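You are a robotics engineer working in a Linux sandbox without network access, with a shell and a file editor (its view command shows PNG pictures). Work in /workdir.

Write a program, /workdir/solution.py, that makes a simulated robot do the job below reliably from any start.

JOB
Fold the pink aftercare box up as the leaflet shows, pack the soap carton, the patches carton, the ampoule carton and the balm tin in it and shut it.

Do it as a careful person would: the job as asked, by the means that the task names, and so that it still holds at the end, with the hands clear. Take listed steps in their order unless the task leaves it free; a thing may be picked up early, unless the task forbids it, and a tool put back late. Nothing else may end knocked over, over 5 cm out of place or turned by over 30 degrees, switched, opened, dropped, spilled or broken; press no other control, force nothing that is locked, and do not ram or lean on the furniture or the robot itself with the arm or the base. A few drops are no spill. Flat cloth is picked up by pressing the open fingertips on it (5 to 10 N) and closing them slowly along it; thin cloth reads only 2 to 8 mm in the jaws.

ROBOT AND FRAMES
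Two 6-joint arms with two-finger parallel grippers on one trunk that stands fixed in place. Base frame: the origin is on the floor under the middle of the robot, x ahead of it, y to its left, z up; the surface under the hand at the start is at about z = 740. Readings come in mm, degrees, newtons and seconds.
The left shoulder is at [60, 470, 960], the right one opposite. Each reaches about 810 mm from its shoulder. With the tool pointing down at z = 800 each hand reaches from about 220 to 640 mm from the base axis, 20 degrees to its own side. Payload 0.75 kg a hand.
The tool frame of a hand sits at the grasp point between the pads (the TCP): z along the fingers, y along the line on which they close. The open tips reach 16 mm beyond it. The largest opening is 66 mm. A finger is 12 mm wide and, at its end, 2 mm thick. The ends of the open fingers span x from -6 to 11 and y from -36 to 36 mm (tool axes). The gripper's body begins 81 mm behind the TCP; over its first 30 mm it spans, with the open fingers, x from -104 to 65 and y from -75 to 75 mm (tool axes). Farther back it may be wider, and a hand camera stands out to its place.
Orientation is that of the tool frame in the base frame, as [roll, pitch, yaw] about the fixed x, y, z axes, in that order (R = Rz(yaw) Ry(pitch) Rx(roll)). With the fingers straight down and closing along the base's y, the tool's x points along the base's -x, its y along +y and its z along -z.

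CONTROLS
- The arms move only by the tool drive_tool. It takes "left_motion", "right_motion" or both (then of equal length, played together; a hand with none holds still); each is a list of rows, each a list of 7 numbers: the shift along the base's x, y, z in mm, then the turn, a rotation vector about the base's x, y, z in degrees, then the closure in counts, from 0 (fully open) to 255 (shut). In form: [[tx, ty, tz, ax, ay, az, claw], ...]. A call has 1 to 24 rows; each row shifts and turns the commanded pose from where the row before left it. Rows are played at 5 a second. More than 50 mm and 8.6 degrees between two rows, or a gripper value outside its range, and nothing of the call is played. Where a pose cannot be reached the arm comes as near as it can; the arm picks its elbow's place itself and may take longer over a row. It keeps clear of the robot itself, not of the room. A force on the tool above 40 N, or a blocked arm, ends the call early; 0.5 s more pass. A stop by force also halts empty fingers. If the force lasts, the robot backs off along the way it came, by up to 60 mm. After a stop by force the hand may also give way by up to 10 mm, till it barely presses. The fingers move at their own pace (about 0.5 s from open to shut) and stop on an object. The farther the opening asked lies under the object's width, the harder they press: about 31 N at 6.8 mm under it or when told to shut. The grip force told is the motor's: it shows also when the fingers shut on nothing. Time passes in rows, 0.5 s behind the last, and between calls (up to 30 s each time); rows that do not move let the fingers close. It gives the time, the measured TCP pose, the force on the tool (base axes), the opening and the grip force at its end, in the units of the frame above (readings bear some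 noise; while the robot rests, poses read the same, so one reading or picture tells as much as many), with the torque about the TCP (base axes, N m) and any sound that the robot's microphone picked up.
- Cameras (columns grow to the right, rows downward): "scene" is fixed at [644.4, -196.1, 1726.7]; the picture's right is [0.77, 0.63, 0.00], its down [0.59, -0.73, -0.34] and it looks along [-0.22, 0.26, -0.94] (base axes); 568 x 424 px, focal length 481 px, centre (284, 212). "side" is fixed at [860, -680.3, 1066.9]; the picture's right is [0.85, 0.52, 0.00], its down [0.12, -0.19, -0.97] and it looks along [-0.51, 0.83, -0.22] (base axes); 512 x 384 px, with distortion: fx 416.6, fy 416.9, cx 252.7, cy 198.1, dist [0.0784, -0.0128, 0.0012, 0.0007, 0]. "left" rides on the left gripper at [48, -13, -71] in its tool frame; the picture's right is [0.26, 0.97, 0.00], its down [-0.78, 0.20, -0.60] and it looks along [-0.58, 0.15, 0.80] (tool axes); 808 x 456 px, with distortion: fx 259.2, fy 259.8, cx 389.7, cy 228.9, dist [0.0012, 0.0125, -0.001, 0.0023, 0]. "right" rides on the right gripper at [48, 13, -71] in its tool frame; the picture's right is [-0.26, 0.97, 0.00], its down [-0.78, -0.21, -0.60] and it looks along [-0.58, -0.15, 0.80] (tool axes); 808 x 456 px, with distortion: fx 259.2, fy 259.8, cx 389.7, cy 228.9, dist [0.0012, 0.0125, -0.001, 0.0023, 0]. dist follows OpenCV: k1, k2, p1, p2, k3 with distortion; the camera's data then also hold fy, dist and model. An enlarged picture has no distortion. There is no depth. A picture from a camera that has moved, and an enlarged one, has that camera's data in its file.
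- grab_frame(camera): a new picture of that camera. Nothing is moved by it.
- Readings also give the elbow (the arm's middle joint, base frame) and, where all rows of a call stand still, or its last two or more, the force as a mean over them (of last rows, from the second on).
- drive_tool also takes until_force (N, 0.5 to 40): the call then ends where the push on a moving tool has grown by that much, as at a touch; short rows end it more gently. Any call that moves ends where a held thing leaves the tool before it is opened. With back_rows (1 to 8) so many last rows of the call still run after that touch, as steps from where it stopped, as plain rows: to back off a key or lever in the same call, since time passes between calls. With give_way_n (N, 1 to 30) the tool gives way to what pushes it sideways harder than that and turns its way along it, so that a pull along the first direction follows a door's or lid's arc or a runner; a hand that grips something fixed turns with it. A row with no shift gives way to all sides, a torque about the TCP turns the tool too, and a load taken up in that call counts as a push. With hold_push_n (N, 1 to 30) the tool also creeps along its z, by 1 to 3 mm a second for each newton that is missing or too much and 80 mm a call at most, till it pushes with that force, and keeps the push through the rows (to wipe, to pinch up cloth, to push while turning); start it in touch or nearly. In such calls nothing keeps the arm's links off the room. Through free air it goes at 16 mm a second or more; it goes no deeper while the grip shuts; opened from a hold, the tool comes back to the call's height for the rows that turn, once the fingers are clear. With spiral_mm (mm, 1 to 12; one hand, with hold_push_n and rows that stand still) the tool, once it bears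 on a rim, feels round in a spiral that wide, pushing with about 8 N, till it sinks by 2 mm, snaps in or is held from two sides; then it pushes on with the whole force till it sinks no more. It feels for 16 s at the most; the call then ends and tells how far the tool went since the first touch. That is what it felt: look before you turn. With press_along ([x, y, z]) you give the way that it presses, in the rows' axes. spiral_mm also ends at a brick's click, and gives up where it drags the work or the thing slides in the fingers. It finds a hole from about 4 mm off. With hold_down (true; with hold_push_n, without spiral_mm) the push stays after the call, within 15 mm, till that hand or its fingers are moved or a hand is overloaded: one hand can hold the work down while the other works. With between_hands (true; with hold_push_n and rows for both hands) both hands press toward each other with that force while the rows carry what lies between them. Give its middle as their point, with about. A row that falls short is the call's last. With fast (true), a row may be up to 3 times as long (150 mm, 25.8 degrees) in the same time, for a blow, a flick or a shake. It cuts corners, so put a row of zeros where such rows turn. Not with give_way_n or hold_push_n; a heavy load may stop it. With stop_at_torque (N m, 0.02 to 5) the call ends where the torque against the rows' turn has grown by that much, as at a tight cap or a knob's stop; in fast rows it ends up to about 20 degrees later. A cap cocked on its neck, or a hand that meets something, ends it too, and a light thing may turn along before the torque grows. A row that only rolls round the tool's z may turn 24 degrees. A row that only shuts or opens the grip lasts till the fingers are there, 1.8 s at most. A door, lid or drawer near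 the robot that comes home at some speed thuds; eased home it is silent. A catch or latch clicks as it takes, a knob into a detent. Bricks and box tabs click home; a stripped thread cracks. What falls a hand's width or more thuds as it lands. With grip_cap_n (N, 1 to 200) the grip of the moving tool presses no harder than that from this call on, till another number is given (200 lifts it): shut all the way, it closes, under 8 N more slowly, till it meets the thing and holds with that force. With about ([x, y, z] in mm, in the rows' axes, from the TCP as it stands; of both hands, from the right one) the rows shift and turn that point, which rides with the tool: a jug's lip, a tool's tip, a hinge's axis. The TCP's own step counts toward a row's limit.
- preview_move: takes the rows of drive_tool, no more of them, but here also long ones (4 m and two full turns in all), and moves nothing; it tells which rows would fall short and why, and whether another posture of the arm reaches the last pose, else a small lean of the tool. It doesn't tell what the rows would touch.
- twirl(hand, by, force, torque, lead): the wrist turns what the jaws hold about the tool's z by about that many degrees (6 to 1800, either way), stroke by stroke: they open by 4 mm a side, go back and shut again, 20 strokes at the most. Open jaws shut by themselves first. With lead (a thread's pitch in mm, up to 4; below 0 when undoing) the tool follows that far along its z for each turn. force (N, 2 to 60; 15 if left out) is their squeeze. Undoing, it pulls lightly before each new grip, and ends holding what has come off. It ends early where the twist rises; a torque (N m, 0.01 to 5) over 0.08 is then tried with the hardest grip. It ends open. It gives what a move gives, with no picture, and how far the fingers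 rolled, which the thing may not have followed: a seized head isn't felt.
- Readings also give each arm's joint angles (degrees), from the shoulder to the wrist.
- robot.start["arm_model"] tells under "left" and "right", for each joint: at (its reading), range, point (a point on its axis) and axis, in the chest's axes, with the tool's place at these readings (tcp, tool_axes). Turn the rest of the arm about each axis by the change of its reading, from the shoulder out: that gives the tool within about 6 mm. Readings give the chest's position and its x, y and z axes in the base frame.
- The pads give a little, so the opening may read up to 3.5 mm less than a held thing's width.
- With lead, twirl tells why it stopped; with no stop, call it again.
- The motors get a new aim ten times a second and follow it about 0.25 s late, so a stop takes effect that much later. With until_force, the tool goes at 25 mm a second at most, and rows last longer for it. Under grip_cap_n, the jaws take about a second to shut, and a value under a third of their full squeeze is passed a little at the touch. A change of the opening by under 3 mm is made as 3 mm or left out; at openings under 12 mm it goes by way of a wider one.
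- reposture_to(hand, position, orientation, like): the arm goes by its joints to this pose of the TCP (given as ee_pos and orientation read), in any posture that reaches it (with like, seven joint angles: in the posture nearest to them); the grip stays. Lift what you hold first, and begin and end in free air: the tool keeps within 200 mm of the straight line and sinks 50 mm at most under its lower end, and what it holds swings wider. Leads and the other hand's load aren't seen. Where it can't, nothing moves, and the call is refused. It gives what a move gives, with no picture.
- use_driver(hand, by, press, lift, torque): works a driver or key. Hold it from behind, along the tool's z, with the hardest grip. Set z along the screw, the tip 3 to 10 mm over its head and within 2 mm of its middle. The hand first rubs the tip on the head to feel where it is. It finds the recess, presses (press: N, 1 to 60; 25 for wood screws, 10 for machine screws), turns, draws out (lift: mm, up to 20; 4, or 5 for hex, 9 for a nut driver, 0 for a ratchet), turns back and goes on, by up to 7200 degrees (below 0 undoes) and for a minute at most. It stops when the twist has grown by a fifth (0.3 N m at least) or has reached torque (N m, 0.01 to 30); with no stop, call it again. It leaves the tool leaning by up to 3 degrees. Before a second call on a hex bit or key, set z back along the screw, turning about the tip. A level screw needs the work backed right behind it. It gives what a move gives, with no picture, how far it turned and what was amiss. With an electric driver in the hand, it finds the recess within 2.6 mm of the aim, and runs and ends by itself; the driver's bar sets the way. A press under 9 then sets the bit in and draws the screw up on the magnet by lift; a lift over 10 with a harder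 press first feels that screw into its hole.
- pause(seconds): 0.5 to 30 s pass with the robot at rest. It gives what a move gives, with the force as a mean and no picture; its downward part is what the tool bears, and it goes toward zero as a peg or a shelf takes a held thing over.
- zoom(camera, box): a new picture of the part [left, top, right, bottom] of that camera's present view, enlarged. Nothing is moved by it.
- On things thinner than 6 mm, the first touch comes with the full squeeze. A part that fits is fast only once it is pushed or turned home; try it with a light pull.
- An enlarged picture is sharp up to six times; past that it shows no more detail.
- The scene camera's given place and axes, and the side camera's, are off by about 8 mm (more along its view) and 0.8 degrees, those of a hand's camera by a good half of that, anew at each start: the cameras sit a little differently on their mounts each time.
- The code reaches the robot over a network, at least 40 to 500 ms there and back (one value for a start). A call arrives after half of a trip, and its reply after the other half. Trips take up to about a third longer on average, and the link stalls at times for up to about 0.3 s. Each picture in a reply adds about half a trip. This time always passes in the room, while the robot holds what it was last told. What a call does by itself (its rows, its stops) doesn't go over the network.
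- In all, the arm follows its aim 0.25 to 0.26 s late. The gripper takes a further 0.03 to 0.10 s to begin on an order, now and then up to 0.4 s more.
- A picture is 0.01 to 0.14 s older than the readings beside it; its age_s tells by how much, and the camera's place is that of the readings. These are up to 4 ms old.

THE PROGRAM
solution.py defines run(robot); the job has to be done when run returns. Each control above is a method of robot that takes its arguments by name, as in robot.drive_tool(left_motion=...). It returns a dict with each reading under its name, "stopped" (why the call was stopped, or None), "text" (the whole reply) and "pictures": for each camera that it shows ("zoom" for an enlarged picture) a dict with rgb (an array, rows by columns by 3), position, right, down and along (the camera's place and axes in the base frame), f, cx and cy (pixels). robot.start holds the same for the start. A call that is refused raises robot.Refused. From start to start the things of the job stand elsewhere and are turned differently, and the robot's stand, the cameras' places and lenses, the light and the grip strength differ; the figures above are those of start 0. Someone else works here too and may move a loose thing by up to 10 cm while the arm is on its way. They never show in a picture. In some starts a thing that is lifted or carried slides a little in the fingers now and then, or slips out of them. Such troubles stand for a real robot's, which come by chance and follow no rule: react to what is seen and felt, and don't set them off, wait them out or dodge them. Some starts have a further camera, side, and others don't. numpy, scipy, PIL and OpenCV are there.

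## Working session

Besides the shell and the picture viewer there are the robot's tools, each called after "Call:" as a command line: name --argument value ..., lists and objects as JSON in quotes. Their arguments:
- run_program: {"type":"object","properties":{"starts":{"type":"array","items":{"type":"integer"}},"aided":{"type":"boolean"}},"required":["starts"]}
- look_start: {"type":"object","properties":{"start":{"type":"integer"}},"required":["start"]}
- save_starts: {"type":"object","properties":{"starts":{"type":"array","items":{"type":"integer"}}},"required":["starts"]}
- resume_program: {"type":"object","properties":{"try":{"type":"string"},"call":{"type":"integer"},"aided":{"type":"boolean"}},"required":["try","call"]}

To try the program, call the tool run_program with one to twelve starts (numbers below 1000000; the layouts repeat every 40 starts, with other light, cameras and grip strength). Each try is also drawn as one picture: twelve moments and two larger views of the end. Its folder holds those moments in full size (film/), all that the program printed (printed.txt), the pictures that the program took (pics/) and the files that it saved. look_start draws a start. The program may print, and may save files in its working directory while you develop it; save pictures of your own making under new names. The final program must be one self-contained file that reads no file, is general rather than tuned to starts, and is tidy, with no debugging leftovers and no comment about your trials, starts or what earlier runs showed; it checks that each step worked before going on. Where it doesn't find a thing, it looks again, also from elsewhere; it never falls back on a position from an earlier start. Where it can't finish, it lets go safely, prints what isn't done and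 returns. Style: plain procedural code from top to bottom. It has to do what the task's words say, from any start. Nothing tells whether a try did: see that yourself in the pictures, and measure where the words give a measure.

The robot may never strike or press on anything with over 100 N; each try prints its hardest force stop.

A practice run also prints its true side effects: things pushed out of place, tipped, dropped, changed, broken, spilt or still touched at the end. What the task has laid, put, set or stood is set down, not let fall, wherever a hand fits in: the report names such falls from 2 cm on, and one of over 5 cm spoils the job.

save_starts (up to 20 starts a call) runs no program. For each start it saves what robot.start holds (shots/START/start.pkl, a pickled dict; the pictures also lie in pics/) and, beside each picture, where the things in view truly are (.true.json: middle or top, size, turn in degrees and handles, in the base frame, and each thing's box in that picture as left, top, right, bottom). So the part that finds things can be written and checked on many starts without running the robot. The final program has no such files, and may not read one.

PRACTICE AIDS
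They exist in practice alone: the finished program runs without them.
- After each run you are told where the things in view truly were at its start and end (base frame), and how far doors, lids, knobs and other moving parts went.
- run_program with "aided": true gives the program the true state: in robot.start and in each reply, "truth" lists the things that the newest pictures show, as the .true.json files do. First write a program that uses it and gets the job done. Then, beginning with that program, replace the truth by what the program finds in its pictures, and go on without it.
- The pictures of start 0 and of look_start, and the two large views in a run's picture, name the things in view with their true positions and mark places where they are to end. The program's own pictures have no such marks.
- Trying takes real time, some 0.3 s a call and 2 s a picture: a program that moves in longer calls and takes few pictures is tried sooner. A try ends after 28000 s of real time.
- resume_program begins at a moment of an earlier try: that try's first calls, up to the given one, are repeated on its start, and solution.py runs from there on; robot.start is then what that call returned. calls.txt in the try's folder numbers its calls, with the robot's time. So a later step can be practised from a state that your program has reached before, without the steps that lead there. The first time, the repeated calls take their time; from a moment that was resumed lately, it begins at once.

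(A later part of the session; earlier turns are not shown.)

```bash
cd /workdir && cat prog/c_motion.py
```

```text
# ---------------------------------------------------------------- moving

# p and R: the tool in the base frame; width: the gap between the tips; load: the force and torque
# that it is to exert; squeeze: how far under that width the jaws are told to shut
Pose = namedtuple('Pose', 'p R width load squeeze')

BASE = (np.eye(3), np.zeros(3))
OPEN = 66.0
SHUT = 66.0   # as a squeeze: all the way
TIP = np.array([4.0, 0.0, 16.0])   # the middle of the shut tips, in the tool's axes
SHOULDER = {'left': np.array([60, 470, 960.0]), 'right': np.array([60, -470, 960.0])}

# The joints are soft, so each command leads its aim by what the joint will fall short.
SAG = np.radians([0, 0.15, 0.1, 0.6, 0.55, 0])              # per N m of the arm's own weight
YIELD = np.radians([0.72, 0.22, 0.27, 1.5, 0.62, 5])        # per N m of load
FRICTION = np.radians([0.24, 0.24, 0.24, 0.2, 0.2, 0.42])   # against the way it moves
GEAR_FRICTION = np.radians([0, 0.072, 0.09, 0, 0, 0])       # likewise, per N m that the motor gives

# The looks refine one estimate: each joint's lasting offset from its reading (degrees), a nudge
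# on top of it that holds only near the present posture, and the box's x, y and yaw.
OFFSETS = {'left': slice(0, 6), 'right': slice(6, 12)}
NUDGES = {'left': slice(12, 18), 'right': slice(18, 24)}
PLACE = slice(24, 27)
OFFSET_SPREAD = (1, 0.5, 0.5, 2, 1.5, 2)
NUDGE_SPREAD = (0.15, 0.2, 0.3, 0.25, 0.3, 0.3)


def note_halt(hand):
    """After a halt the hand is held about where it is, and later rows count from there."""
    arm, q = arms[hand], read_joints(hand)
    arm.update(sent=chain(arm['model'], q - SAG * gravity_torque(arm['model'], q))[:2], adrift=True)


def note(reply):
    """Keeps the newest readings, counts the clicks that were heard, and notices when a held item is gone."""
    state['readings'] = reply
    state['clicks'] += sum(line.count('click') for line in reply['text'].splitlines() if line.startswith('heard'))
    if reply['stopped']:
        for hand in HANDS:
            note_halt(hand)
    name = arms['right']['holds']
    if name and reading('right', 'gripper_width') < 8:
        arms['right']['holds'] = None
        for hand in HANDS:
            take_stock(hand)
        state['items'][name] = state['items'][name][0], np.array([*read_pose('right')[0][:2], TABLE])
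        raise Slip(f'the {name} has slipped out of the fingers')


def reading(hand, name):
    return state['readings'][f'{hand}_{name}']


def read_pose(hand):
    R = Rotation.from_euler('xyz', reading(hand, 'orientation'), degrees=True).as_matrix()
    return np.array(reading(hand, 'ee_pos')), R


def read_joints(hand):
    q = np.radians(reading(hand, 'joint angles'))[JOINTS]
    return solve_joints(arms[hand]['model'], *read_pose(hand), q)[0]


def joint_error(hand):
    """By how much the joints truly stand off their readings."""
    return np.radians(state['estimate'][OFFSETS[hand]] + state['estimate'][NUDGES[hand]])


def true_joints(hand):
    return read_joints(hand) + joint_error(hand)


def forget(part, spread):
    """Makes this part of the estimate as uncertain as the spread says."""
    covariance = state['covariance']
    covariance[part], covariance[:, part] = 0, 0
    covariance[part, part] = np.diag(np.square(spread))


def tip_offset(width, finger):
    """A fingertip in the tool's axes: finger is 1 or -1, along the tool's y, or 0 for the middle."""
    return TIP + (0, finger * width / 2, 0)


def pose(tip, z, x, width=0.0, finger=0, push=(0, 0, 0), squeeze=0.0, frame=None):
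    """The pose that puts a fingertip at this place, fingers along z, and pushes there with that force.

    Places and directions are in the box frame, unless another is given.
    """
    R_frame, t_frame = frame or state['box']
    R, force = R_frame @ tool_axes(z, x), R_frame @ push
    offset = R @ tip_offset(width, finger)
    return Pose(t_frame + R_frame @ tip - offset, R, width, np.r_[force, np.cross(offset, force)] / 1000, squeeze)


def reaching_pose(hand, tip, width=0.0, push=(0, 0, 0), least=0):
    """The pose that puts the tips at this point of the base frame, leaning as far as the reach demands."""
    outward = (tip - SHOULDER[hand]) * (1, 1, 0)
    tilt = max(least, np.degrees(np.arcsin(np.clip((np.linalg.norm(outward) - 560) / 221, 0, 0.7))))
    z = sind(tilt) * unit(outward) - cosd(tilt) * UP
    return pose(tip + UP * 5 * sind(tilt), z, -outward, width, push=push, frame=BASE)


def tip_now(hand, finger=0):
    """Where a fingertip is, in the box frame."""
    p, R = chain(arms[hand]['model'], true_joints(hand))[:2]
    tip = p + R @ tip_offset(reading(hand, 'gripper_width'), finger)
    return (tip - state['box'][1]) @ state['box'][0]


def commands_for(hand, path, speed, rows=None):
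    """The poses and claw counts to command, five a second, so that the hand follows this path."""
    arm, commands = arms[hand], []
    for end in path:
        start = arm['aim']
        turn = rotation_vector(end.R @ start.R.T)
        # the joints do not all lag alike, so a hand that presses hard has to turn slowly
        spin = 35 if np.linalg.norm(end.load[:3]) < 0.0075 else 15
        seconds = max(np.linalg.norm(end.p - start.p) / speed, np.degrees(np.linalg.norm(turn)) / spin,
                      abs(end.width - start.width) / min(120, 0.7 * speed),
                      100 * np.linalg.norm(end.load[:3] - start.load[:3]))
        count = rows or max(1, int(np.ceil(5 * seconds - 0.001)))
        for share in np.arange(1, count + 1) / count:
            q, miss = solve_joints(arm['model'], start.p + share * (end.p - start.p),
                                   rotation(share * turn) @ start.R, arm['q'])
            if miss > 1:
                raise Trouble(f'the {hand} hand cannot reach a pose')
            torque = chain(arm['model'], q)[2].T @ (start.load + share * (end.load - start.load))
            loaded, weight = q - joint_error(hand) + YIELD * torque, gravity_torque(arm['model'], q)
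            arm['way'] = np.clip(arm['way'] + np.degrees(loaded - arm['loaded']) / 0.15, -1, 1)
            arm['q'], arm['loaded'] = q, loaded
            arm['command'] = loaded - SAG * weight + (FRICTION + GEAR_FRICTION * np.abs(torque - weight)) * arm['way']
            asked = 0 if arm['holds'] else start.width + share * (end.width - start.width) - end.squeeze
            commands.append((*chain(arm['model'], arm['command'])[:2], round(255 * np.clip(1 - asked / OPEN, 0, 1))))
        arm['aim'] = end
    return commands


def take_stock(hand):
    """Lets the next move begin where the hand has got to."""
    arm = arms[hand]
    arm['q'] = arm['loaded'] = true_joints(hand)
    arm['aim'] = Pose(*chain(arm['model'], arm['q'])[:2], reading(hand, 'gripper_width'), np.zeros(6), 0)


def rows_for(hand, poses):
    """The rows of steps through these poses, and where each of them ends."""
    p, R = arms[hand]['sent']
    rows, ends = [], []
    for p_next, R_next, claw in poses:
        step = np.r_[p_next - p, np.degrees(rotation_vector(R_next @ R.T))]
        step /= max(1, np.linalg.norm(step[:3]) / 49, np.linalg.norm(step[3:]) / 8.5)
        p, R = p + step[:3], rotation(np.radians(step[3:])) @ R
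        rows.append([*step.tolist(), int(claw)])
        ends.append((p, R))
    return rows, ends


def play(commands, **options):
    """Sends the commanded poses to the robot. A row that falls short ends a call; after a near miss the rest follow."""
    first, count, missed = 0, max(len(poses) for poses in commands.values()), 0
    while first < count:
        motions, ends, played = {}, {}, min(24, count - first)
        for hand, poses in commands.items():
            part = [poses[min(i, len(poses) - 1)] for i in range(first, first + played)]
            motions[f'{hand}_motion'], ends[hand] = rows_for(hand, part)
            arms[hand]['last'] = part[-1]
        reply = state['robot'].drive_tool(**motions, **options)
        for hand, row, miss in re.findall(r'(left|right) hand out of reach.*?row (\d+).*?short by (\d+)', reply['text']):
            arms[hand]['adrift'] = True
            played, missed = min(played, int(row)), missed + max(2, int(miss))
        for hand in commands:
            arms[hand]['sent'] = ends[hand][played - 1]
        note(reply)
        if missed > 12:
            for hand in commands:
                note_halt(hand)
            raise Trouble('a hand is hindered by the robot itself')
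        if reply['stopped']:
            if 'left the tool' not in reply['stopped']:
                raise Trouble(reply['stopped'])
            played = max(0, int(re.search(r'row (\d+)', reply['stopped']).group(1)) - 1)
            for hand in set(HANDS) - set(commands):
                play({hand: [arms[hand]['last']]})
            if arms['right']['holds']:
                wait(1)
        first += played


def go(speed=120, cap=None, **paths):
    """Moves one hand or both through poses, at that many mm a second, with the grip capped."""
    options = {'grip_cap_n': cap} if cap else {}
    play({hand: commands_for(hand, path if isinstance(path, list) else [path], speed)
          for hand, path in paths.items()}, **options)


def off_aim(hand):
    return chain(arms[hand]['model'], true_joints(hand))[0] - arms[hand]['aim'].p


def bear_down(hand, path, speed, most=14):
    """Follows the path pose by pose, pushes the harder the more the hand has stayed behind, and waits for it."""
    extra = np.zeros(3)
    for target in path:
        for _ in range(12):
            go(speed, **{hand: [target._replace(load=target.load + np.r_[extra / 1000, 0, 0, 0])] * 3})
            off = off_aim(hand)
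            extra = np.clip(extra - off * (0.15, 0.15, 0.4), (-4, -4, -most), (4, 4, 0))
            if off[2] < 3.5:
                break
        else:
            raise Trouble(f'the {hand} hand meets resistance')


def wait(seconds):
    note(state['robot'].pause(seconds=seconds))


def set_command(hand, p, R):
    """Gives the arm an absolute pose, from which later rows count. For free air only."""
    angles = Rotation.from_matrix(R).as_euler('xyz', degrees=True)
    note(state['robot'].reposture_to(hand=hand, position=p.tolist(), orientation=angles.tolist(),
                                     like=reading(hand, 'joint angles')))
    arms[hand].update(sent=(p, R), adrift=False)


def resync(hand):
    """After a stop the robot counts its rows from a pose that is known only roughly."""
    if arms[hand]['adrift']:
        with suppress(state['robot'].Refused):
            set_command(hand, *arms[hand]['sent'])


def posture(hand, target):
    """The joint angles for this pose with the forearm and the wrist rolled least, and their miss."""
    side = 1 if hand == 'left' else -1
    tries = [solve_joints(arms[hand]['model'], target.p, target.R, [0.7 * side, 0.5, 1.6, forearm, 1.0, wrist])
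             for forearm in (0, -1.2, 1.2) for wrist in (-2, 0, 2)]
    return min(tries, key=lambda found: 100 * found[1] + np.abs(found[0]) @ (0, 0, 0, 1, 0, 0.3) + 5 * (found[0][4] < 0))


def within_reach(hand, target):
    """Whether the arm gets there easily, with the hand clear of the robot's stand."""
    q, miss = posture(hand, target)
    return miss < 1 and q[1] < 1.13 and q[2] > 0.45 and 0.25 < q[4] < 2.1 and target.p[0] > 205


def travel(hand, target):
    """Goes through free air in an arch, and by the joints, which keeps clear of the wrist's singularity."""
    resync(hand)
    arm = arms[hand]
    start, (end, miss) = arm['q'], posture(hand, target)
    if miss > 1:
        raise Trouble(f'the {hand} hand cannot reach a pose')
    shares = np.linspace(0, 1, int(np.abs(end - start).max() / 0.1) + 3)[1:]
    arch = np.array([0, -min(0.09, 0.3 * np.abs(end - start)[:3].max()), 0, 0, 0, 0])
    state['estimate'][NUDGES[hand]] = 0
    forget(NUDGES[hand], NUDGE_SPREAD)
    path = [chain(arm['model'], start + share * (end - start) + np.sin(np.pi * share) * arch) for share in shares]
    go(200, **{hand: [Pose(p, R, target.width, np.zeros(6), target.squeeze) for p, R, _, _ in path]})


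def rise(hand, height):
    """Lifts the tips straight up to this height over the table, if they are lower."""
    aim = arms[hand]['aim']
    lowest = min((aim.p + aim.R @ tip_offset(aim.width, finger))[2] for finger in (1, -1))
    if lowest < TABLE + height:
        go(**{hand: aim._replace(p=aim.p + UP * (TABLE + height - lowest), load=np.zeros(6))})
    resync(hand)


def park(hand):
    side = 1 if hand == 'left' else -1
    travel(hand, Pose(np.array([330, 280 * side, 1000.0]), tool_axes(-UP, (-1, 0, 0)), OPEN, np.zeros(6), 0))


def start_up(robot):
    state.update(robot=robot, readings=robot.start, clicks=0, estimate=np.zeros(27), covariance=np.zeros((27, 27)),
                 angles=dict.fromkeys(NAMES[1:], 0.0), guesses=(), items={})
    arms.update({hand: dict(model=arm_model(robot.start, hand), way=np.zeros(6), holds=None) for hand in HANDS})
    for hand, arm in arms.items():
        side = 1 if hand == 'left' else -1
        forget(OFFSETS[hand], OFFSET_SPREAD)
        p, R = np.array([330, 280 * side, 1000.0]), tool_axes(-UP, (-1, 0, 0))
        set_command(hand, p, R)
        arm['q'] = arm['loaded'] = read_joints(hand)
        arm.update(aim=Pose(p, R, OPEN, np.zeros(6), 0), last=(p, R, 0))
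        arm['mount'] = (orthonormal([(0.256 * side, 0.9667, 0), (-0.7757, 0.2053 * side, -0.5968),
                                     (-0.5769, 0.1527 * side, 0.8024)]), np.array([48, -12.4 * side, -71.0]))
```

```bash
cd /workdir && cat tools/step.sh tools/tr.sh; tools/step.sh 094_start78 7 | cut -c1-220 | head -60
```

```text
#!/bin/bash
# step.sh run K [regex] : log lines of step K for all starts of that run (run may be 069 or 069_start10)
for d in /workdir/runs/$1*; do echo "== $(basename $d)"; awk -v k="$2" '/^STEP/{p=($2==k)} p' $d/log.txt | grep -E "${3:-.}" | sed -E 's/\.0([],])/\1/g; s/, /,/g; s/ (lfe90|rfe90|ls89|rs89)//g' | cut -c1-${W:-170}; done
#!/bin/bash
# tr.sh run from to [regex]
awk -v a=$2 -v b=$3 '$1>=a && $1<=b' /workdir/runs/$1/trace.txt | grep -E "${4:-.}" | sed -E 's/\.0([],])/\1/g; s/, /,/g; s/  / /g' | cut -c1-${W:-200}
== 094_start78
STEP 7 crease the wings call 389 t 817
 look 392 fold_flat l   181/0.94/0.6 [360,95,-17] err [5,4,0] nudge 0.5 rw=3(0)
   shut_on_edge 397 right wing 7 -> 49.4 
   ~ catch_edge 401 rw24 rbe86 lbe87 [353,91,-16,0]
   catch_edge 403 right wing 7 ->  
 look 406 fold_flat l   235/0.98/0.4 [355,91,-15] err [5,0,0] nudge 0.3 rw=9(9)
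   shut_on_edge 411 right wing 7 -> 48.9 
   ~ catch_edge 415 rw60 rbe86 lbe87 [350,90,-14,0]
   catch_edge 417 right wing 7 ->  
 look 420 fold_flat l   208/0.98/0.5 [349,94,-15] err [4,1,1] nudge 0.2 rw=30(32)
   ~ bend_panel 431 rw132 rbe86 lbe87 [345,93,-16,0]
   bend_panel 434 right wing 21.8 126.9 ->  
 look 437 fold_flat l   221/0.97/0.4 [348,94,-15] err [3,1,1] nudge 0.1 rw=77(77)
   ~ bend_panel 444 rw153 rbe86 lbe87 iw98 [345,93,-16,0]
   bend_panel 446 right wing 45.8 153.0 ->  
 look 449 fold_flat l   218/0.94/0.4 [344,94,-14] err [1,1,1] nudge 0.3 rw=91(90)
 look 453 fold_flat l   110/1.00/1.3 [345,96,-15] err [2,3,0] nudge 0.0 lw=1(1)
   shut_on_edge 458 left wing 7 -> 51.0 
   ~ catch_edge 462 lw52 lbe87 rw90 rbe86 [341,94,-15,0]
   catch_edge 464 left wing 7 ->  
 look 467 fold_flat l FAILED wide 21/0.26/4.5 [345,96,-15] err [-39,13,1] nudge 0.0 lw=60(27)
PRINT 467 Could not crease the wings: the box is not to be seen from near
 look 476 find_box l FAILED wide 49/0.27/2.7 [345,96,-15] err [153,-227,145] nudge 0.0 lw=26(27)
 look 479 find_box l FAILED wide 20/0.21/2.4 [345,96,-15] err [71,-171,162] nudge 0.0 lw=26(27)
 look 482 find_box l FAILED wide 62/0.28/3.5 [345,96,-15] err [-106,-395,-125] nudge 0.0 lw=40(27)
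 look 486 find_box l FAILED wide 7/0.07/3.7 [345,96,-15] err [277,-34,112] nudge 0.0 lw=26(27)
 look 489 find_box l FAILED wide 40/0.18/5.5 [345,96,-15] err [71,-359,-138] nudge 0.0 lw=70(27)
PRINT 489 Could not crease the wings: the box is not to be seen
 look 497 find_box l FAILED wide 53/0.29/2.7 [345,96,-15] err [152,-228,146] nudge 0.0 lw=26(27)
 look 500 find_box l FAILED wide 18/0.20/1.8 [345,96,-15] err [68,-171,163] nudge 0.0 lw=26(27)
 look 503 find_box l FAILED wide 52/0.23/3.7 [345,96,-15] err [-110,-394,-124] nudge 0.0 lw=30(27)
 look 507 find_box l FAILED wide 8/0.09/3.7 [345,96,-15] err [278,-35,113] nudge 0.0 lw=26(27)
 look 510 find_box l FAILED wide 40/0.18/5.4 [345,96,-15] err [69,-361,-137] nudge 0.0 lw=70(27)
PRINT 510 Could not crease the wings: the box is not to be seen
 look 518 find_box l FAILED wide 52/0.29/2.6 [345,96,-15] err [152,-230,148] nudge 0.0 lw=26(27)
 look 521 find_box l FAILED wide 20/0.20/2.4 [345,96,-15] err [63,-171,162] nudge 0.0 lw=26(27)
 look 524 find_box l FAILED wide 65/0.29/5.0 [345,96,-15] err [-112,-397,-123] nudge 0.0 lw=26(27)
 look 528 find_box l FAILED wide 8/0.09/3.7 [345,96,-15] err [278,-37,113] nudge 0.0 lw=26(27)
 look 531 find_box l FAILED wide 36/0.17/5.5 [345,96,-15] err [70,-361,-137] nudge 0.0 lw=70(27)
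PRINT 531 Could not crease the wings: the box is not to be seen
 look 539 find_box l FAILED wide 51/0.31/2.5 [345,96,-15] err [154,-231,147] nudge 0.0 lw=26(26)
 look 542 find_box l FAILED wide 20/0.20/2.4 [345,96,-15] err [63,-173,162] nudge 0.0 lw=26(26)
 look 545 find_box l FAILED wide 71/0.33/4.8 [345,96,-15] err [-114,-397,-123] nudge 0.0 lw=40(26)
 look 549 find_box l FAILED wide 7/0.08/3.7 [345,96,-15] err [278,-40,114] nudge 0.0 lw=26(26)
 look 552 find_box l FAILED wide 31/0.16/7.2 [345,96,-15] err [69,-363,-136] nudge 0.0 lw=60(26)
PRINT 552 Could not crease the wings: the box is not to be seen
  TEXT 556 ['heard: thud']
 look 560 find_box l FAILED wide 49/0.31/2.0 [345,96,-15] err [236,-111,93] nudge 0.0 lw=26(22)
 look 563 find_box l FAILED wide 27/0.19/2.0 [345,96,-15] err [236,-111,93] nudge 0.0 lw=26(22)
 look 566 find_box l FAILED wide 38/0.13/4.6 [345,96,-15] err [236,-111,93] nudge 0.0 lw=26(22)
 look 570 find_box l FAILED wide 47/0.21/1.6 [345,96,-15] err [236,-111,93] nudge 0.0 lw=26(22)
 look 573 find_box l FAILED wide 25/0.10/4.8 [345,96,-15] err [236,-111,93] nudge 0.0 lw=60(22)
PRINT 573 Could not crease the wings: the box is not to be seen
GAVE UP
```

```bash
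cd /workdir && W=330 tools/tr.sh 094_start78 453 468; cat tools/catch2.py; python tools/catch2.py 094 | grep -i "left wing\|start" | cut -c1-200
```

```text
454 level_tilt l [-104.1,193.3,12.6] off [-1.1,-0.6,0.7] F [-5,1,3] w 57.5/56 g 0.2
455 level_tilt l [-102,193.6,4] off [0.9,-0.3,-0] F [3,-2,11] w 54.8/56 g 0.5
456 level_tilt l [-105,193.6,3.1] off [-2,-0.5,-1.3] F [4,-2,5] w 54.5/56 g 0.1
457 shut_on_edge l [-104.3,194,1.3] off [-1.2,-0,0.2] F [-0,1,19] w 56.2/56 g 0.0
458 shut_on_edge l [-102.6,193.9,2.9] off [-3,-0,0.2] F [-3,0,19] w 51.0/49 g 12.3
459 catch_edge l [-97.1,194.2,19.1] off [-7,0.1,0.2] F [-11,2,20] w 39.2/44 g 12.6
460 catch_edge l [-97.2,194.2,18.9] off [0.1,0.1,1.9] F [5,-0,16] w 39.2/39 g 12.5
461 catch_edge l [-97.3,194.1,18.8] off [-0,0.1,1.9] F [4,-0,17] w 39.2/39 g 13.4 r [76.4,-370.7,246.5] off [-0.2,-2.4,2.5] F [4,5,1] w 65.9/66 g 0.1
463 end_pinch l [-117.8,193.2,14.2] off [-0.7,-0.6,0.8] F [4,-0,-4] w 65.9/66 g 0.1
464 end_pinch l [-119.3,194.6,84.3] off [-2.2,0.6,0.1] F [-1,1,-4] w 65.9/66 g 0.0
465 travel l [-43.2,194.2,94.6] off [-3.1,0.2,0.4] F [-5,1,0] w 65.9/66 g 0.0
466 look l [-42.8,194.2,94.4] off [-2.7,0.2,0.2] F [-6,1,0] w 65.9/66 g 0.0 r [76.4,-370.7,246.6] off [-0.2,-2.4,2.6] F [3,5,1] w 65.9/66 g 0.0
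468 ease_off l [-42.1,193.2,94.4] off [0.7,-1,-0] F [-1,1,-0] w 65.9/66 g 0.0 r [75.6,-372.1,248] off [-0.9,-1.4,1.4] F [4,5,1] w 65.9/66 g 0.0
import sys,glob,re,numpy as np
L={'left side':49.7,'right side':49.7,'inner wall':48.5,'flap':43.2,'right wing':41.8,'left wing':41.8}; S={'left side':'ls','right side':'rs','inner wall':'iw','flap':'fl','right wing':'rw','left wing':'lw'}
out={}
for d in sorted(sum((glob.glob('/workdir/runs/'+a+'*') for a in sys.argv[1:]),[])):
    tr={int(l.split()[0]):l for l in open(d+'/trace.txt')}
    w0=None;pk=''
    lines=open(d+'/log.txt').readlines()
    for i,l in enumerate(lines):
        m=re.match(r'\s+shut_on_edge (\d+) ([a-z ]+?) (-?[\d.]+) -> ([\d.]+)',l)
        if m: n0,w0,pk=int(m[1]),float(m[4]),''
        if '~ catch_edge' in l: pk=l
        m=re.match(r'\s+catch_edge (\d+) ([a-z ]+?) -?\d',l)
        if m:
            k=m[2]; rows=[tr[n] for n in range(n0+1,int(m[1])) if n in tr and 'catch_edge' in tr[n]]
            ws=[round(float(re.search(r' w (-?[\d.]+)',r)[1])-L[k]) for r in rows]
            a=re.search(S[k]+r'(-?\d+)',pk); r=re.search(S[k]+r'=(-?\d+)\((-?\w+)\)',lines[i+1]) if i+1<len(lines) else None
            out.setdefault(k,[]).append(f"{d.split('start')[-1]}:{w0-L[k]:.0f}>{','.join(map(str,ws))}@{a[1] if a else '-'}/{r[2] if r else '?'}")
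for k,v in out.items(): print(k,' '.join(v)); print()
left wing 71:7>-2,-2,-2@52/27 72:7>-2,-2,-2@51/27 74:6>-2,-2,-2@51/27 75:6>-2,-2,-2@52/28 76:6>-2,-2,-2@52/28 77:4>-2,-2,-2@52/27 78:9>-3,-3,-3@52/27 79:5>-2,-2,-2@51/27 80:6>-2,-3,-3@52/27 81:5>-2,-2
```

```bash
cd /workdir && cat tools/pics.py; ls runs/094_start78/pics | sed -n '1,400p' | awk -F_ '$1>=450 && $1<=480' | tr '\n' ' '; sed -n 1,200p tools/dbg.py
```

```text
# pics.py run n1 n2 ... : sheet of the pictures taken at these (program) call numbers -> /tmp/a.png
import sys; A=sys.argv[1:]; sys.argv=sys.argv[:1]
exec(open('/workdir/tools/show.py').read())
ims=[]
for a in A:
    if '_' in a: d='/workdir/runs/'+a; continue
    im=cv2.imread(picfile(d,int(a)))[:,:,::-1].copy(); im=cv2.resize(im,(520,int(520*im.shape[0]/im.shape[1]))); cv2.putText(im,a,(5,20),0,.7,(255,0,0),2); ims.append(im)
util.sheet(ims,'/tmp/a.png',2 if len(ims)<5 else 3,1.0)
451_zoom.json 451_zoom.png 456_left.json 456_left.png 466_zoom.json 466_zoom.png 471_left.json 471_left.png # ---- dev harness
import pickle,sys,base64,zlib
DBG=dict(n=0,truth=[],looks=[]); FIRST,LAST,BLOB=0,99,{}; WATCH=True
SHORT={n:''.join(w[0] for w in n.split()) for n in NAMES[1:]}; SHORT.update(lid='lid',flap='fl')
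def LOG(*a): print(*a,file=open('log.txt','a'))
def r1(v,k=1): return str(np.round(np.asarray(v,float),k).tolist()).replace(' ','').replace('.0,',',').replace('.0]',']')
def truth_of(T):
    out={}
    for t in T or []:
        n=t['name'].replace('pink aftercare box ','').replace('lid wing','wing').replace('lid flap','flap')
        if 'now' in t and n in SHORT: out[n]=t['now']
        elif t['name']=='pink aftercare box': out['box']=t
        elif t['name'].endswith(('carton','tin','board')): out[t['name'].split()[0]]=t
    return out
class Spy:
    def __init__(s,r): s.r=r; s.start=r.start; s.Refused=r.Refused
    def __getattr__(s,k):
        def f(**kw):
            DBG['n']+=1
            try: z=getattr(s.r,k)(**kw)
            except s.Refused as e: LOG('  REFUSED',DBG['n'],str(e)[:150]); raise
            if z.get('pictures'):
                DBG['truth']=truth_of(z.get('truth')); DBG['pic']=DBG['n']
                if 'heard' in z.get('text',''): LOG('  HEARD in picture',DBG['n'])
            else:
                o=[l[:130] for l in z.get('text','').split('\n') if l and not l.startswith(('clock','left_','right_','chest','truth','left joints','right joints')) and 'left the tool' not in l]
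                o=[l for l in o if not l.startswith('stops so far')]
                if o: LOG('  TEXT',DBG['n'],o[:2])
                if 'box' in state and 'aim' in arms.get('right',{}):
                    state['readings']=z; f=sys._getframe(1)
                    while f.f_code.co_name in('go','play','wait','set_command','resync','go'): f=f.f_back
                    hs=[h for h in HANDS if h+'_motion' in kw] or HANDS
                    _print(DBG['n'],f.f_code.co_name,'STOP'*bool(z['stopped']),*[f"{h[0]} {r1(tip_now(h))} off {r1((chain(arms[h]['model'],true_joints(h))[0]-arms[h]['aim'].p)@state['box'][0])} F {r1(reading(h,'wrist_force')@state['box'][0],0)} w {reading(h,'gripper_width')}/{arms[h]['aim'].width:.0f} g {reading(h,'grip_force')}" for h in hs],file=open('trace.txt','a'))
            return z
        return f
def peek(tag='',zoom=None,size=150):
    """truth from the fixed cameras, and maybe a close side picture"""
    if not WATCH or DBG.get('dry'): return
    T={}
    for cam in ('side',) if 'side' in DBG['cams'] else ('scene',):
        sd=DBG['cams'][cam]; d=in_base(state['box'],np.array(zoom or (0,40,30),float))-sd['position']; D=d@sd['along']; u=sd['f']*(d@sd['right'])/D+sd['cx']; v=sd['f']*(d@sd['down'])/D+sd['cy']; w=(size if zoom else 260)*sd['f']/D
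        state['robot'].zoom(camera=cam,box=[max(0,int(u-w)),max(0,int(v-w*.75)),min(sd['size'][1],int(u+w)),min(sd['size'][0],int(v+w*.75))]); T.update(DBG['truth'])
    b=T.get('box'); LOG('   ~',tag,DBG['n'],' '.join(f'{SHORT[k]}{v:.0f}' for k,v in T.items() if k in SHORT and abs(v)>2),b and r1(b['centre'][:2]+[b['yaw'],b['tilt']],0))
_see_box,_look,_hand_view=see_box,look,hand_view
def see_box(view,doubt,*a):
    fit=DBG['fit']=_see_box(view,doubt,*a); DBG['searches']+=1; return fit
_weigh_in=weigh_in
def weigh_in(hand,fit,still):
    r=_weigh_in(hand,fit,still)
    if r: DBG['fit']=fit
    return r
def look(hand,doubt=(),still=False):
    rec=dict(hand=hand,doubt=doubt,box=state['box'],angles=dict(state['angles']),estimate=state['estimate'].copy(),mount=arms[hand]['mount'],model=arms[hand]['model'],calibrated=state['calibrated'],covariance=state['covariance'].copy(),still=still)
    DBG['searches']=0; ok=_look(hand,doubt,still); fit=DBG['fit']; T=DBG['truth']; b=T.get('box')
    rec.update(n=DBG['pic'],truth=T,ok=ok,readings={k:v for k,v in state['readings'].items() if k.startswith(hand)}); DBG['looks'].append(rec); pickle.dump(DBG['looks'],open('looks.pkl','wb'))
    f=sys._getframe(1)
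    while f.f_code.co_name in('approach','<genexpr>','<lambda>','wrapped','look_at_panel','look_at_front','look_at_lid'): f=f.f_back
    A=fit['angles']; show=[k for k in A if any(k in g for g in doubt) or abs(A[k]-T.get(k,A[k]))>5]
    if rec['calibrated'] or not ok: LOG(' look',DBG['pic'],f.f_code.co_name,hand[0],'' if ok else 'FAILED',['','','direct','wide'][DBG['searches']],f"{fit['found']}/{fit['share']:.2f}/{fit['sure']:.1f}",r1([*state['box'][1][:2],yaw_of(state['box'][0])],0),
        'err',b and r1([*(state['box'][1][:2]-b['centre'][:2]),yaw_of(state['box'][0])-b['yaw']],0),'nudge',r1(abs(state['estimate'][NUDGES[hand]]).max()),' '.join(f"{SHORT[k]}={A[k]:.0f}({T.get(k,np.nan):.0f})" for k in show))
    return ok
def logged(name,after=None):
    g=globals()[name]
    def wrapped(*a,**k):
        r=g(*a,**k); LOG('  ',name,DBG['n'],*[r1(x) if isinstance(x,float) else x for x in a if isinstance(x,(str,int,float))],'->',r1(r) if isinstance(r,float) else r if isinstance(r,(bool,int)) else '',after(*a) if after else ''); return r
    globals()[name]=wrapped
_fit_item,_look_for=fit_item,look_for; DBG['items']=[]
def fit_item(view,name,near,span):
    r=_fit_item(view,name,near,span)
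    if span>6: DBG['ifit']=r
    return r
def look_for(name,near,span,*o):
    before=dict(state['items']); ok=_look_for(name,near,span,*o); p,m,most,col=DBG['ifit']; T=DBG['truth']; t=T.get(name.split()[0]); f=sys._getframe(1)
    while f.f_code.co_name in('still_there','<genexpr>','wrapped'): f=f.f_back
    DBG['items'].append(dict(tag=f.f_code.co_name+' '+name,name=name,near=near,span=span,items=before,n=DBG['pic'],truth=T,box=state['box'],angles=dict(state['angles']),estimate=state['estimate'].copy(),mount=arms['right']['mount'],model=arms['right']['model'],readings={k:x for k,x in state['readings'].items() if k.startswith('right')})); pickle.dump(DBG['items'],open('items.pkl','wb'))
    LOG(' item',DBG['pic'],f.f_code.co_name,name[:4],'' if ok is not None else 'FAILED',f'{m:.0f}/{most:.0f}/{col:.0f}','in box',r1((p[:3]-UP*ITEMS[name].size[2]/2-state['box'][1])@state['box'][0],0),'err',t and r1([*(p[:3]-t['centre']),(p[5]-t['yaw']+90)%180-90 if name!=TIN else 0],0),t and t['tilt'] or '')
    return ok
for n_ in ('pick_up','shove','rake','move_aside','swing_lid_over','tuck_flap','shut_on_edge','catch_edge','bend_panel','slide_blank','roll_front','press_tabs_home','lift_lid','push_lid_up','land_on_ridge'): logged(n_)
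_wait=wait
def wait(s):
    _wait(s)
    if s>=2: peek(sys._getframe(1).f_code.co_name)
_print=print
def print(*a,**k):
    if 'file' in k: return _print(*a,**k)
    LOG('PRINT',DBG['n'],*a); _print(*a)
def mark(k):
    pickle.dump((k,DBG['n'],DBG['cams'],{a:b for a,b in state.items() if a not in('robot','readings')},{h:{a:(tuple(b) if a=='aim' else b) for a,b in arms[h].items()} for h in HANDS},{a:b for a,b in state['readings'].items() if a!='pictures'}),open(f'st_{k}.pkl','wb'))
def run(robot):
    robot=Spy(robot); first=FIRST
    if BLOB:
        first,DBG['n'],DBG['cams'],s,a,r=pickle.loads(zlib.decompress(base64.b64decode(BLOB[min(BLOB,key=lambda k:np.abs(np.array(k)-np.r_[robot.start['left_ee_pos'],robot.start['right_ee_pos']]).sum())]))); state.update({'guesses':(),**s},robot=robot,readings=r); arms.update(a)
        for h in HANDS: arms[h]['aim']=Pose(*arms[h]['aim']); arms[h].setdefault('last',(*arms[h]['sent'],0)); arms[h]['adrift']=True
    else:
        DBG['cams']={c:{**{k:v for k,v in p.items() if k!='rgb'},'size':p['rgb'].shape} for c,p in robot.start['pictures'].items()}; start_up(robot)
    for k,(name,step) in list(enumerate(STEPS))[first:LAST+1]:
        LOG('STEP',k,name,'call',DBG['n'],'t',round(state['readings']['clock'])); mark(k)
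        if not attempt(name,step): LOG('GAVE UP'); return
        if k==0: LOG('  offsets',r1(state['estimate'][:12]))
    LOG('END call',DBG['n'],'t',round(state['readings']['clock'])); mark(k+1); peek('end')
```

```bash
cd /workdir && python tools/pics.py 094_start78 462 467 094_start74 $(grep -A8 'shut_on_edge.*left wing' runs/094_start74/log.txt | grep -oP '(~ catch_edge|look) \K\d+' | head -2); for s in 71 72 74 75 76 77 78 79 80 81 82; do n=$(grep 'shut_on_edge.*left wing' runs/094_start$s/log.txt | head -1| awk '{print $2}'); echo "== $s"; grep -A3 'shut_on_edge.*left wing' runs/094_start$s/log.txt | grep -E '~|look' | head -2 | cut -c1-130; W=95 tools/tr.sh 094_start$s $n $((n+6)); done
```

```text
== 71
   ~ catch_edge 485 lw52 lbe85 rw91 rbe84 ls89 rs89 lfe90 [360,95,-15,0]
 look 490 fold_flat l   110/1.00/1.3 [347,103,-15] err [-4,7,2] nudge 0.0 lw=24(27)
481 shut_on_edge l [-100.6,192.4,2.7] off [-0.9,-1.5,-0.2] F [-3,-0,22] w 48.8/49 g 11.7
482 catch_edge l [-96.1,193.2,18.5] off [-6,-0.9,-0.6] F [-13,2,20] w 39.4/44 g 11.3
483 catch_edge l [-96.4,193.1,18.2] off [0.1,-1,1] F [2,-2,16] w 39.4/39 g 12.4
484 catch_edge l [-96.4,193.1,18.2] off [0.1,-1,1] F [2,-1,17] w 39.4/39 g 11.7 r [56,-378.6,24
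486 end_pinch l [-115.4,193.3,13.7] off [0.9,-0.6,0.3] F [3,-1,-4] w 65.7/66 g 0.0
487 end_pinch l [-115.6,193.3,83.4] off [0.6,-0.7,-0.8] F [0,1,-3] w 65.7/66 g 0.1
== 72
   ~ catch_edge 481 lw51 lbe86 rw92 rbe84 ls89 rs89 lfe90 [344,95,-16,0]
 look 486 fold_flat l   103/1.00/1.2 [343,102,-18] err [8,5,0] nudge 0.1 lw=29(27)
477 shut_on_edge l [-101.1,193.7,3.1] off [-1.5,-0.2,0.3] F [-2,1,20] w 48.6/49 g 11.7
478 catch_edge l [-96.1,193.3,19.2] off [-6.1,-0.8,0.3] F [-9,-0,21] w 39.6/44 g 12.5
479 catch_edge l [-96.5,193.7,19.3] off [-0.3,-0.3,2.2] F [4,-2,15] w 39.6/40 g 11.9
480 catch_edge l [-96.5,193.7,19.3] off [-0.3,-0.3,2.2] F [4,-1,17] w 39.6/40 g 12.4 r [79.2,-3
482 end_pinch l [-116,195.3,13.8] off [-0,1.3,0.4] F [4,-1,-3] w 65.9/66 g 0.0
483 end_pinch l [-117.7,195.3,83.9] off [-1.6,1.3,-0.3] F [0,1,-4] w 65.9/66 g 0.0
== 74
   ~ catch_edge 496 lw51 lbe86 rw93 rbe86 ls89 rs89 lfe90 [349,103,-17,0]
 look 501 fold_flat l FAILED wide 29/0.35/1.9 [357,106,-16] err [-37,14,2] nudge 0.0 lw=73(27)
492 shut_on_edge l [-102.3,194.1,2.9] off [-2.7,0.1,0] F [-4,-0,21] w 48.0/49 g 12.0
493 catch_edge l [-97.1,193.4,18.4] off [-7.1,-0.7,-0.5] F [-11,0,19] w 39.6/44 g 11.1
494 catch_edge l [-97.9,193.5,18.3] off [-0.7,-0.5,1.2] F [4,-1,15] w 39.9/40 g 11.2
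495 catch_edge l [-97.8,193.5,18.3] off [-0.7,-0.5,1.2] F [5,-1,15] w 39.6/40 g 10.4 r [74.2,-3
497 end_pinch l [-118.6,194.7,14.6] off [-1.7,0.8,1.2] F [5,1,-3] w 66.0/66 g 0.0
498 end_pinch l [-118.8,195.4,83.5] off [-1.8,1.4,-0.7] F [-0,2,-5] w 66.0/66 g 0.0
== 75
   ~ catch_edge 507 lw52 lbe87 rw90 rbe85 ls89 rs89 lfe90 [354,99,-18,0]
 look 512 fold_flat l   107/1.00/1.2 [349,97,-20] err [3,-4,0] nudge 0.2 lw=29(28)
503 shut_on_edge l [-100.8,192.9,3.2] off [-1.1,-1.1,0.4] F [-4,-1,22] w 48.0/49 g 11.2
504 catch_edge l [-96.4,192.9,18.9] off [-6.2,-1.3,-0.2] F [-14,1,21] w 39.8/44 g 11.3
505 catch_edge l [-96.7,193,18.8] off [0.1,-1.2,1.5] F [2,-0,17] w 39.8/40 g 10.7
506 catch_edge l [-96.7,193,18.8] off [0.1,-1.2,1.5] F [3,1,18] w 39.8/40 g 11.1 r [83.1,-368.1
508 end_pinch l [-116.1,193.3,14] off [0.3,-0.8,0.7] F [4,-1,-4] w 65.9/66 g 0.0
509 end_pinch l [-115.4,194,83.7] off [1,-0.1,-0.5] F [-1,2,-2] w 65.9/66 g 0.1
== 76
   ~ catch_edge 493 lw52 lbe86 rw90 rbe86 ls89 rs89 lfe90 [348,94,-17,0]
 look 498 fold_flat l   100/1.00/1.6 [347,92,-19] err [6,-1,0] nudge 0.0 lw=27(28)
489 shut_on_edge l [-100.4,194.2,2.5] off [-0.8,0.2,-0.2] F [-4,2,22] w 47.3/49 g 12.6
490 catch_edge l [-95.1,194.1,18.8] off [-5,-0,-0.2] F [-12,1,24] w 39.8/44 g 12.5
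491 catch_edge l [-95.6,194.1,18.6] off [-0.1,-0,1.2] F [3,0,18] w 39.8/40 g 12.9
492 catch_edge l [-95.6,194.1,18.6] off [-0.1,-0,1.2] F [3,0,18] w 39.8/40 g 12.9 r [76.2,-367.
494 end_pinch l [-113.9,192.4,12.5] off [1.1,-1.6,-0.9] F [4,-0,-3] w 65.5/66 g 0.0
495 end_pinch l [-114.7,192.9,83.5] off [0.3,-1.1,-0.8] F [-0,1,-3] w 65.5/66 g 0.0
== 77
   ~ catch_edge 515 lw52 lbe87 rw90 rbe85 ls89 rs89 lfe90 [358,97,-19,0]
 look 520 fold_flat l FAILED wide 25/0.27/2.9 [347,92,-20] err [-54,10,0] nudge 0.0 lw=-18(27)
511 shut_on_edge l [-102.6,192.3,2.1] off [-3,-1.6,-0.6] F [-3,-2,18] w 45.8/49 g 13.2
512 catch_edge l [-96.6,193.1,18] off [-6.5,-0.9,-0.9] F [-12,2,20] w 39.7/44 g 12.1
513 catch_edge l [-96.9,192.9,17.8] off [-0.2,-1.1,0.6] F [5,-1,15] w 39.7/40 g 12.2
514 catch_edge l [-96.9,192.9,17.8] off [-0.2,-1.1,0.6] F [5,-1,14] w 39.7/40 g 12.6 r [105.7,-
516 end_pinch l [-116.8,193.4,15] off [-0.4,-0.5,1.6] F [4,-0,-4] w 66.0/66 g 0.0
517 end_pinch l [-116.9,192.8,84.5] off [-0.3,-1.2,0.3] F [-1,1,-4] w 66.0/66 g 0.1
== 78
   ~ catch_edge 462 lw52 lbe87 rw90 rbe86 ls89 rs89 lfe90 [341,94,-15,0]
 look 467 fold_flat l FAILED wide 21/0.26/4.5 [345,96,-15] err [-39,13,1] nudge 0.0 lw=60(27)
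458 shut_on_edge l [-102.6,193.9,2.9] off [-3,-0,0.2] F [-3,0,19] w 51.0/49 g 12.3
459 catch_edge l [-97.1,194.2,19.1] off [-7,0.1,0.2] F [-11,2,20] w 39.2/44 g 12.6
460 catch_edge l [-97.2,194.2,18.9] off [0.1,0.1,1.9] F [5,-0,16] w 39.2/39 g 12.5
461 catch_edge l [-97.3,194.1,18.8] off [-0,0.1,1.9] F [4,-0,17] w 39.2/39 g 13.4 r [76.4,-370.
463 end_pinch l [-117.8,193.2,14.2] off [-0.7,-0.6,0.8] F [4,-0,-4] w 65.9/66 g 0.1
464 end_pinch l [-119.3,194.6,84.3] off [-2.2,0.6,0.1] F [-1,1,-4] w 65.9/66 g 0.0
== 79
   ~ catch_edge 499 lw51 lbe84 rw90 rbe92 ls89 rs89 lfe90 [353,94,-18,0]
 look 504 fold_flat l   103/1.00/1.4 [338,97,-19] err [-7,-1,-0] nudge 0.1 lw=29(27)
495 shut_on_edge l [-101.1,194.4,2.8] off [-1.6,0.4,-0.1] F [-3,0,20] w 46.5/49 g 11.5
496 catch_edge l [-95.1,194.4,18.8] off [-5.2,0.3,-0] F [-9,0,20] w 40.0/44 g 11.6
497 catch_edge l [-95.4,194.3,18.6] off [-0.3,0.3,1.3] F [5,-1,17] w 40.3/40 g 12.3
498 catch_edge l [-95.4,194.3,18.6] off [-0.3,0.3,1.3] F [3,-0,17] w 40.3/40 g 12.0 r [93.9,-36
500 end_pinch l [-116.5,194.9,13.1] off [-1.9,0.9,-0.3] F [5,-0,-4] w 66.0/66 g 0.0
501 end_pinch l [-116.6,195.3,83.8] off [-1.9,1.3,-0.5] F [-1,1,-3] w 66.0/66 g 0.0
== 80
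   ~ catch_edge 519 lw52 lbe86 rw92 rbe86 ls89 rs89 lfe90 [356,98,-19,0]
 look 524 fold_flat l   108/0.99/1.2 [346,93,-22] err [-2,-8,-1] nudge 0.0 lw=26(27)
515 shut_on_edge l [-102.2,193.7,2.6] off [-2.5,-0.4,-0.1] F [-5,-0,23] w 47.5/49 g 12.8
516 catch_edge l [-96.4,193.1,18.7] off [-6.4,-1,-0.3] F [-14,-0,22] w 39.5/44 g 13.6
517 catch_edge l [-96.8,193.2,18.4] off [-0.1,-0.9,1.3] F [3,-1,18] w 39.2/40 g 12.3
518 catch_edge l [-96.8,193.3,18.4] off [-0.2,-0.8,1.3] F [4,-1,18] w 39.2/40 g 12.1 r [95,-360
520 end_pinch l [-116.1,194.9,13.7] off [0.3,0.9,0.3] F [5,0,-4] w 66.0/66 g 0.1
521 end_pinch l [-117,195.2,83.5] off [-0.6,1.2,-0.8] F [-1,1,-4] w 66.0/66 g 0.0
== 81
   ~ catch_edge 465 lw52 lbe87 rw91 rbe85 ls89 rs89 lfe90 [347,92,-17,0]
 look 470 fold_flat l   105/1.00/1.1 [341,94,-18] err [1,1,1] nudge 0.1 lw=29(28)
461 shut_on_edge l [-100,192.3,2.9] off [-0.6,-1.7,-0.1] F [-2,-1,22] w 47.2/49 g 12.1
462 catch_edge l [-95,191.8,18.9] off [-5,-2.3,0.1] F [-9,1,24] w 40.0/44 g 13.2
463 catch_edge l [-95.3,191.9,18.8] off [-0.3,-2.2,1.5] F [2,-2,20] w 40.0/40 g 13.4
464 catch_edge l [-95.3,191.9,18.8] off [-0.3,-2.2,1.5] F [2,-0,19] w 40.0/40 g 13.0 r [82.6,-3
466 end_pinch l [-114.8,191.5,12.5] off [-0.1,-2.6,-0.9] F [4,-0,-4] w 65.9/66 g 0.0
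467 end_pinch l [-113.1,191.7,84.9] off [1.5,-2.3,0.7] F [-0,-0,-2] w 65.9/66 g 0.0
== 82
   ~ catch_edge 512 lw52 lbe87 rw91 rbe85 ls89 rs89 lfe90 [358,97,-18,0]
 look 517 fold_flat l FAILED wide 28/0.37/1.7 [360,96,-17] err [-41,9,2] nudge 0.0 lw=75(28)
508 shut_on_edge l [-101.1,192.7,3.3] off [-1.5,-1.2,0.5] F [-5,-1,24] w 46.7/49 g 12.0
509 catch_edge l [-94.7,192,20.6] off [-4.6,-2,1.6] F [-12,-0,25] w 39.5/44 g 12.0
510 catch_edge l [-94.9,192.1,20.4] off [-0,-2,3.3] F [1,-2,21] w 39.5/40 g 13.0
511 catch_edge l [-94.9,192.1,20.4] off [-0,-2,3.3] F [2,-1,21] w 39.5/40 g 12.9 r [79.6,-371.9
513 end_pinch l [-114.2,194,14.5] off [0.4,-0,1.1] F [4,-0,-4] w 65.7/66 g 0.1
514 end_pinch l [-116,194.3,84.9] off [-1.3,0.2,0.7] F [-1,1,-4] w 65.7/66 g 0.0
```

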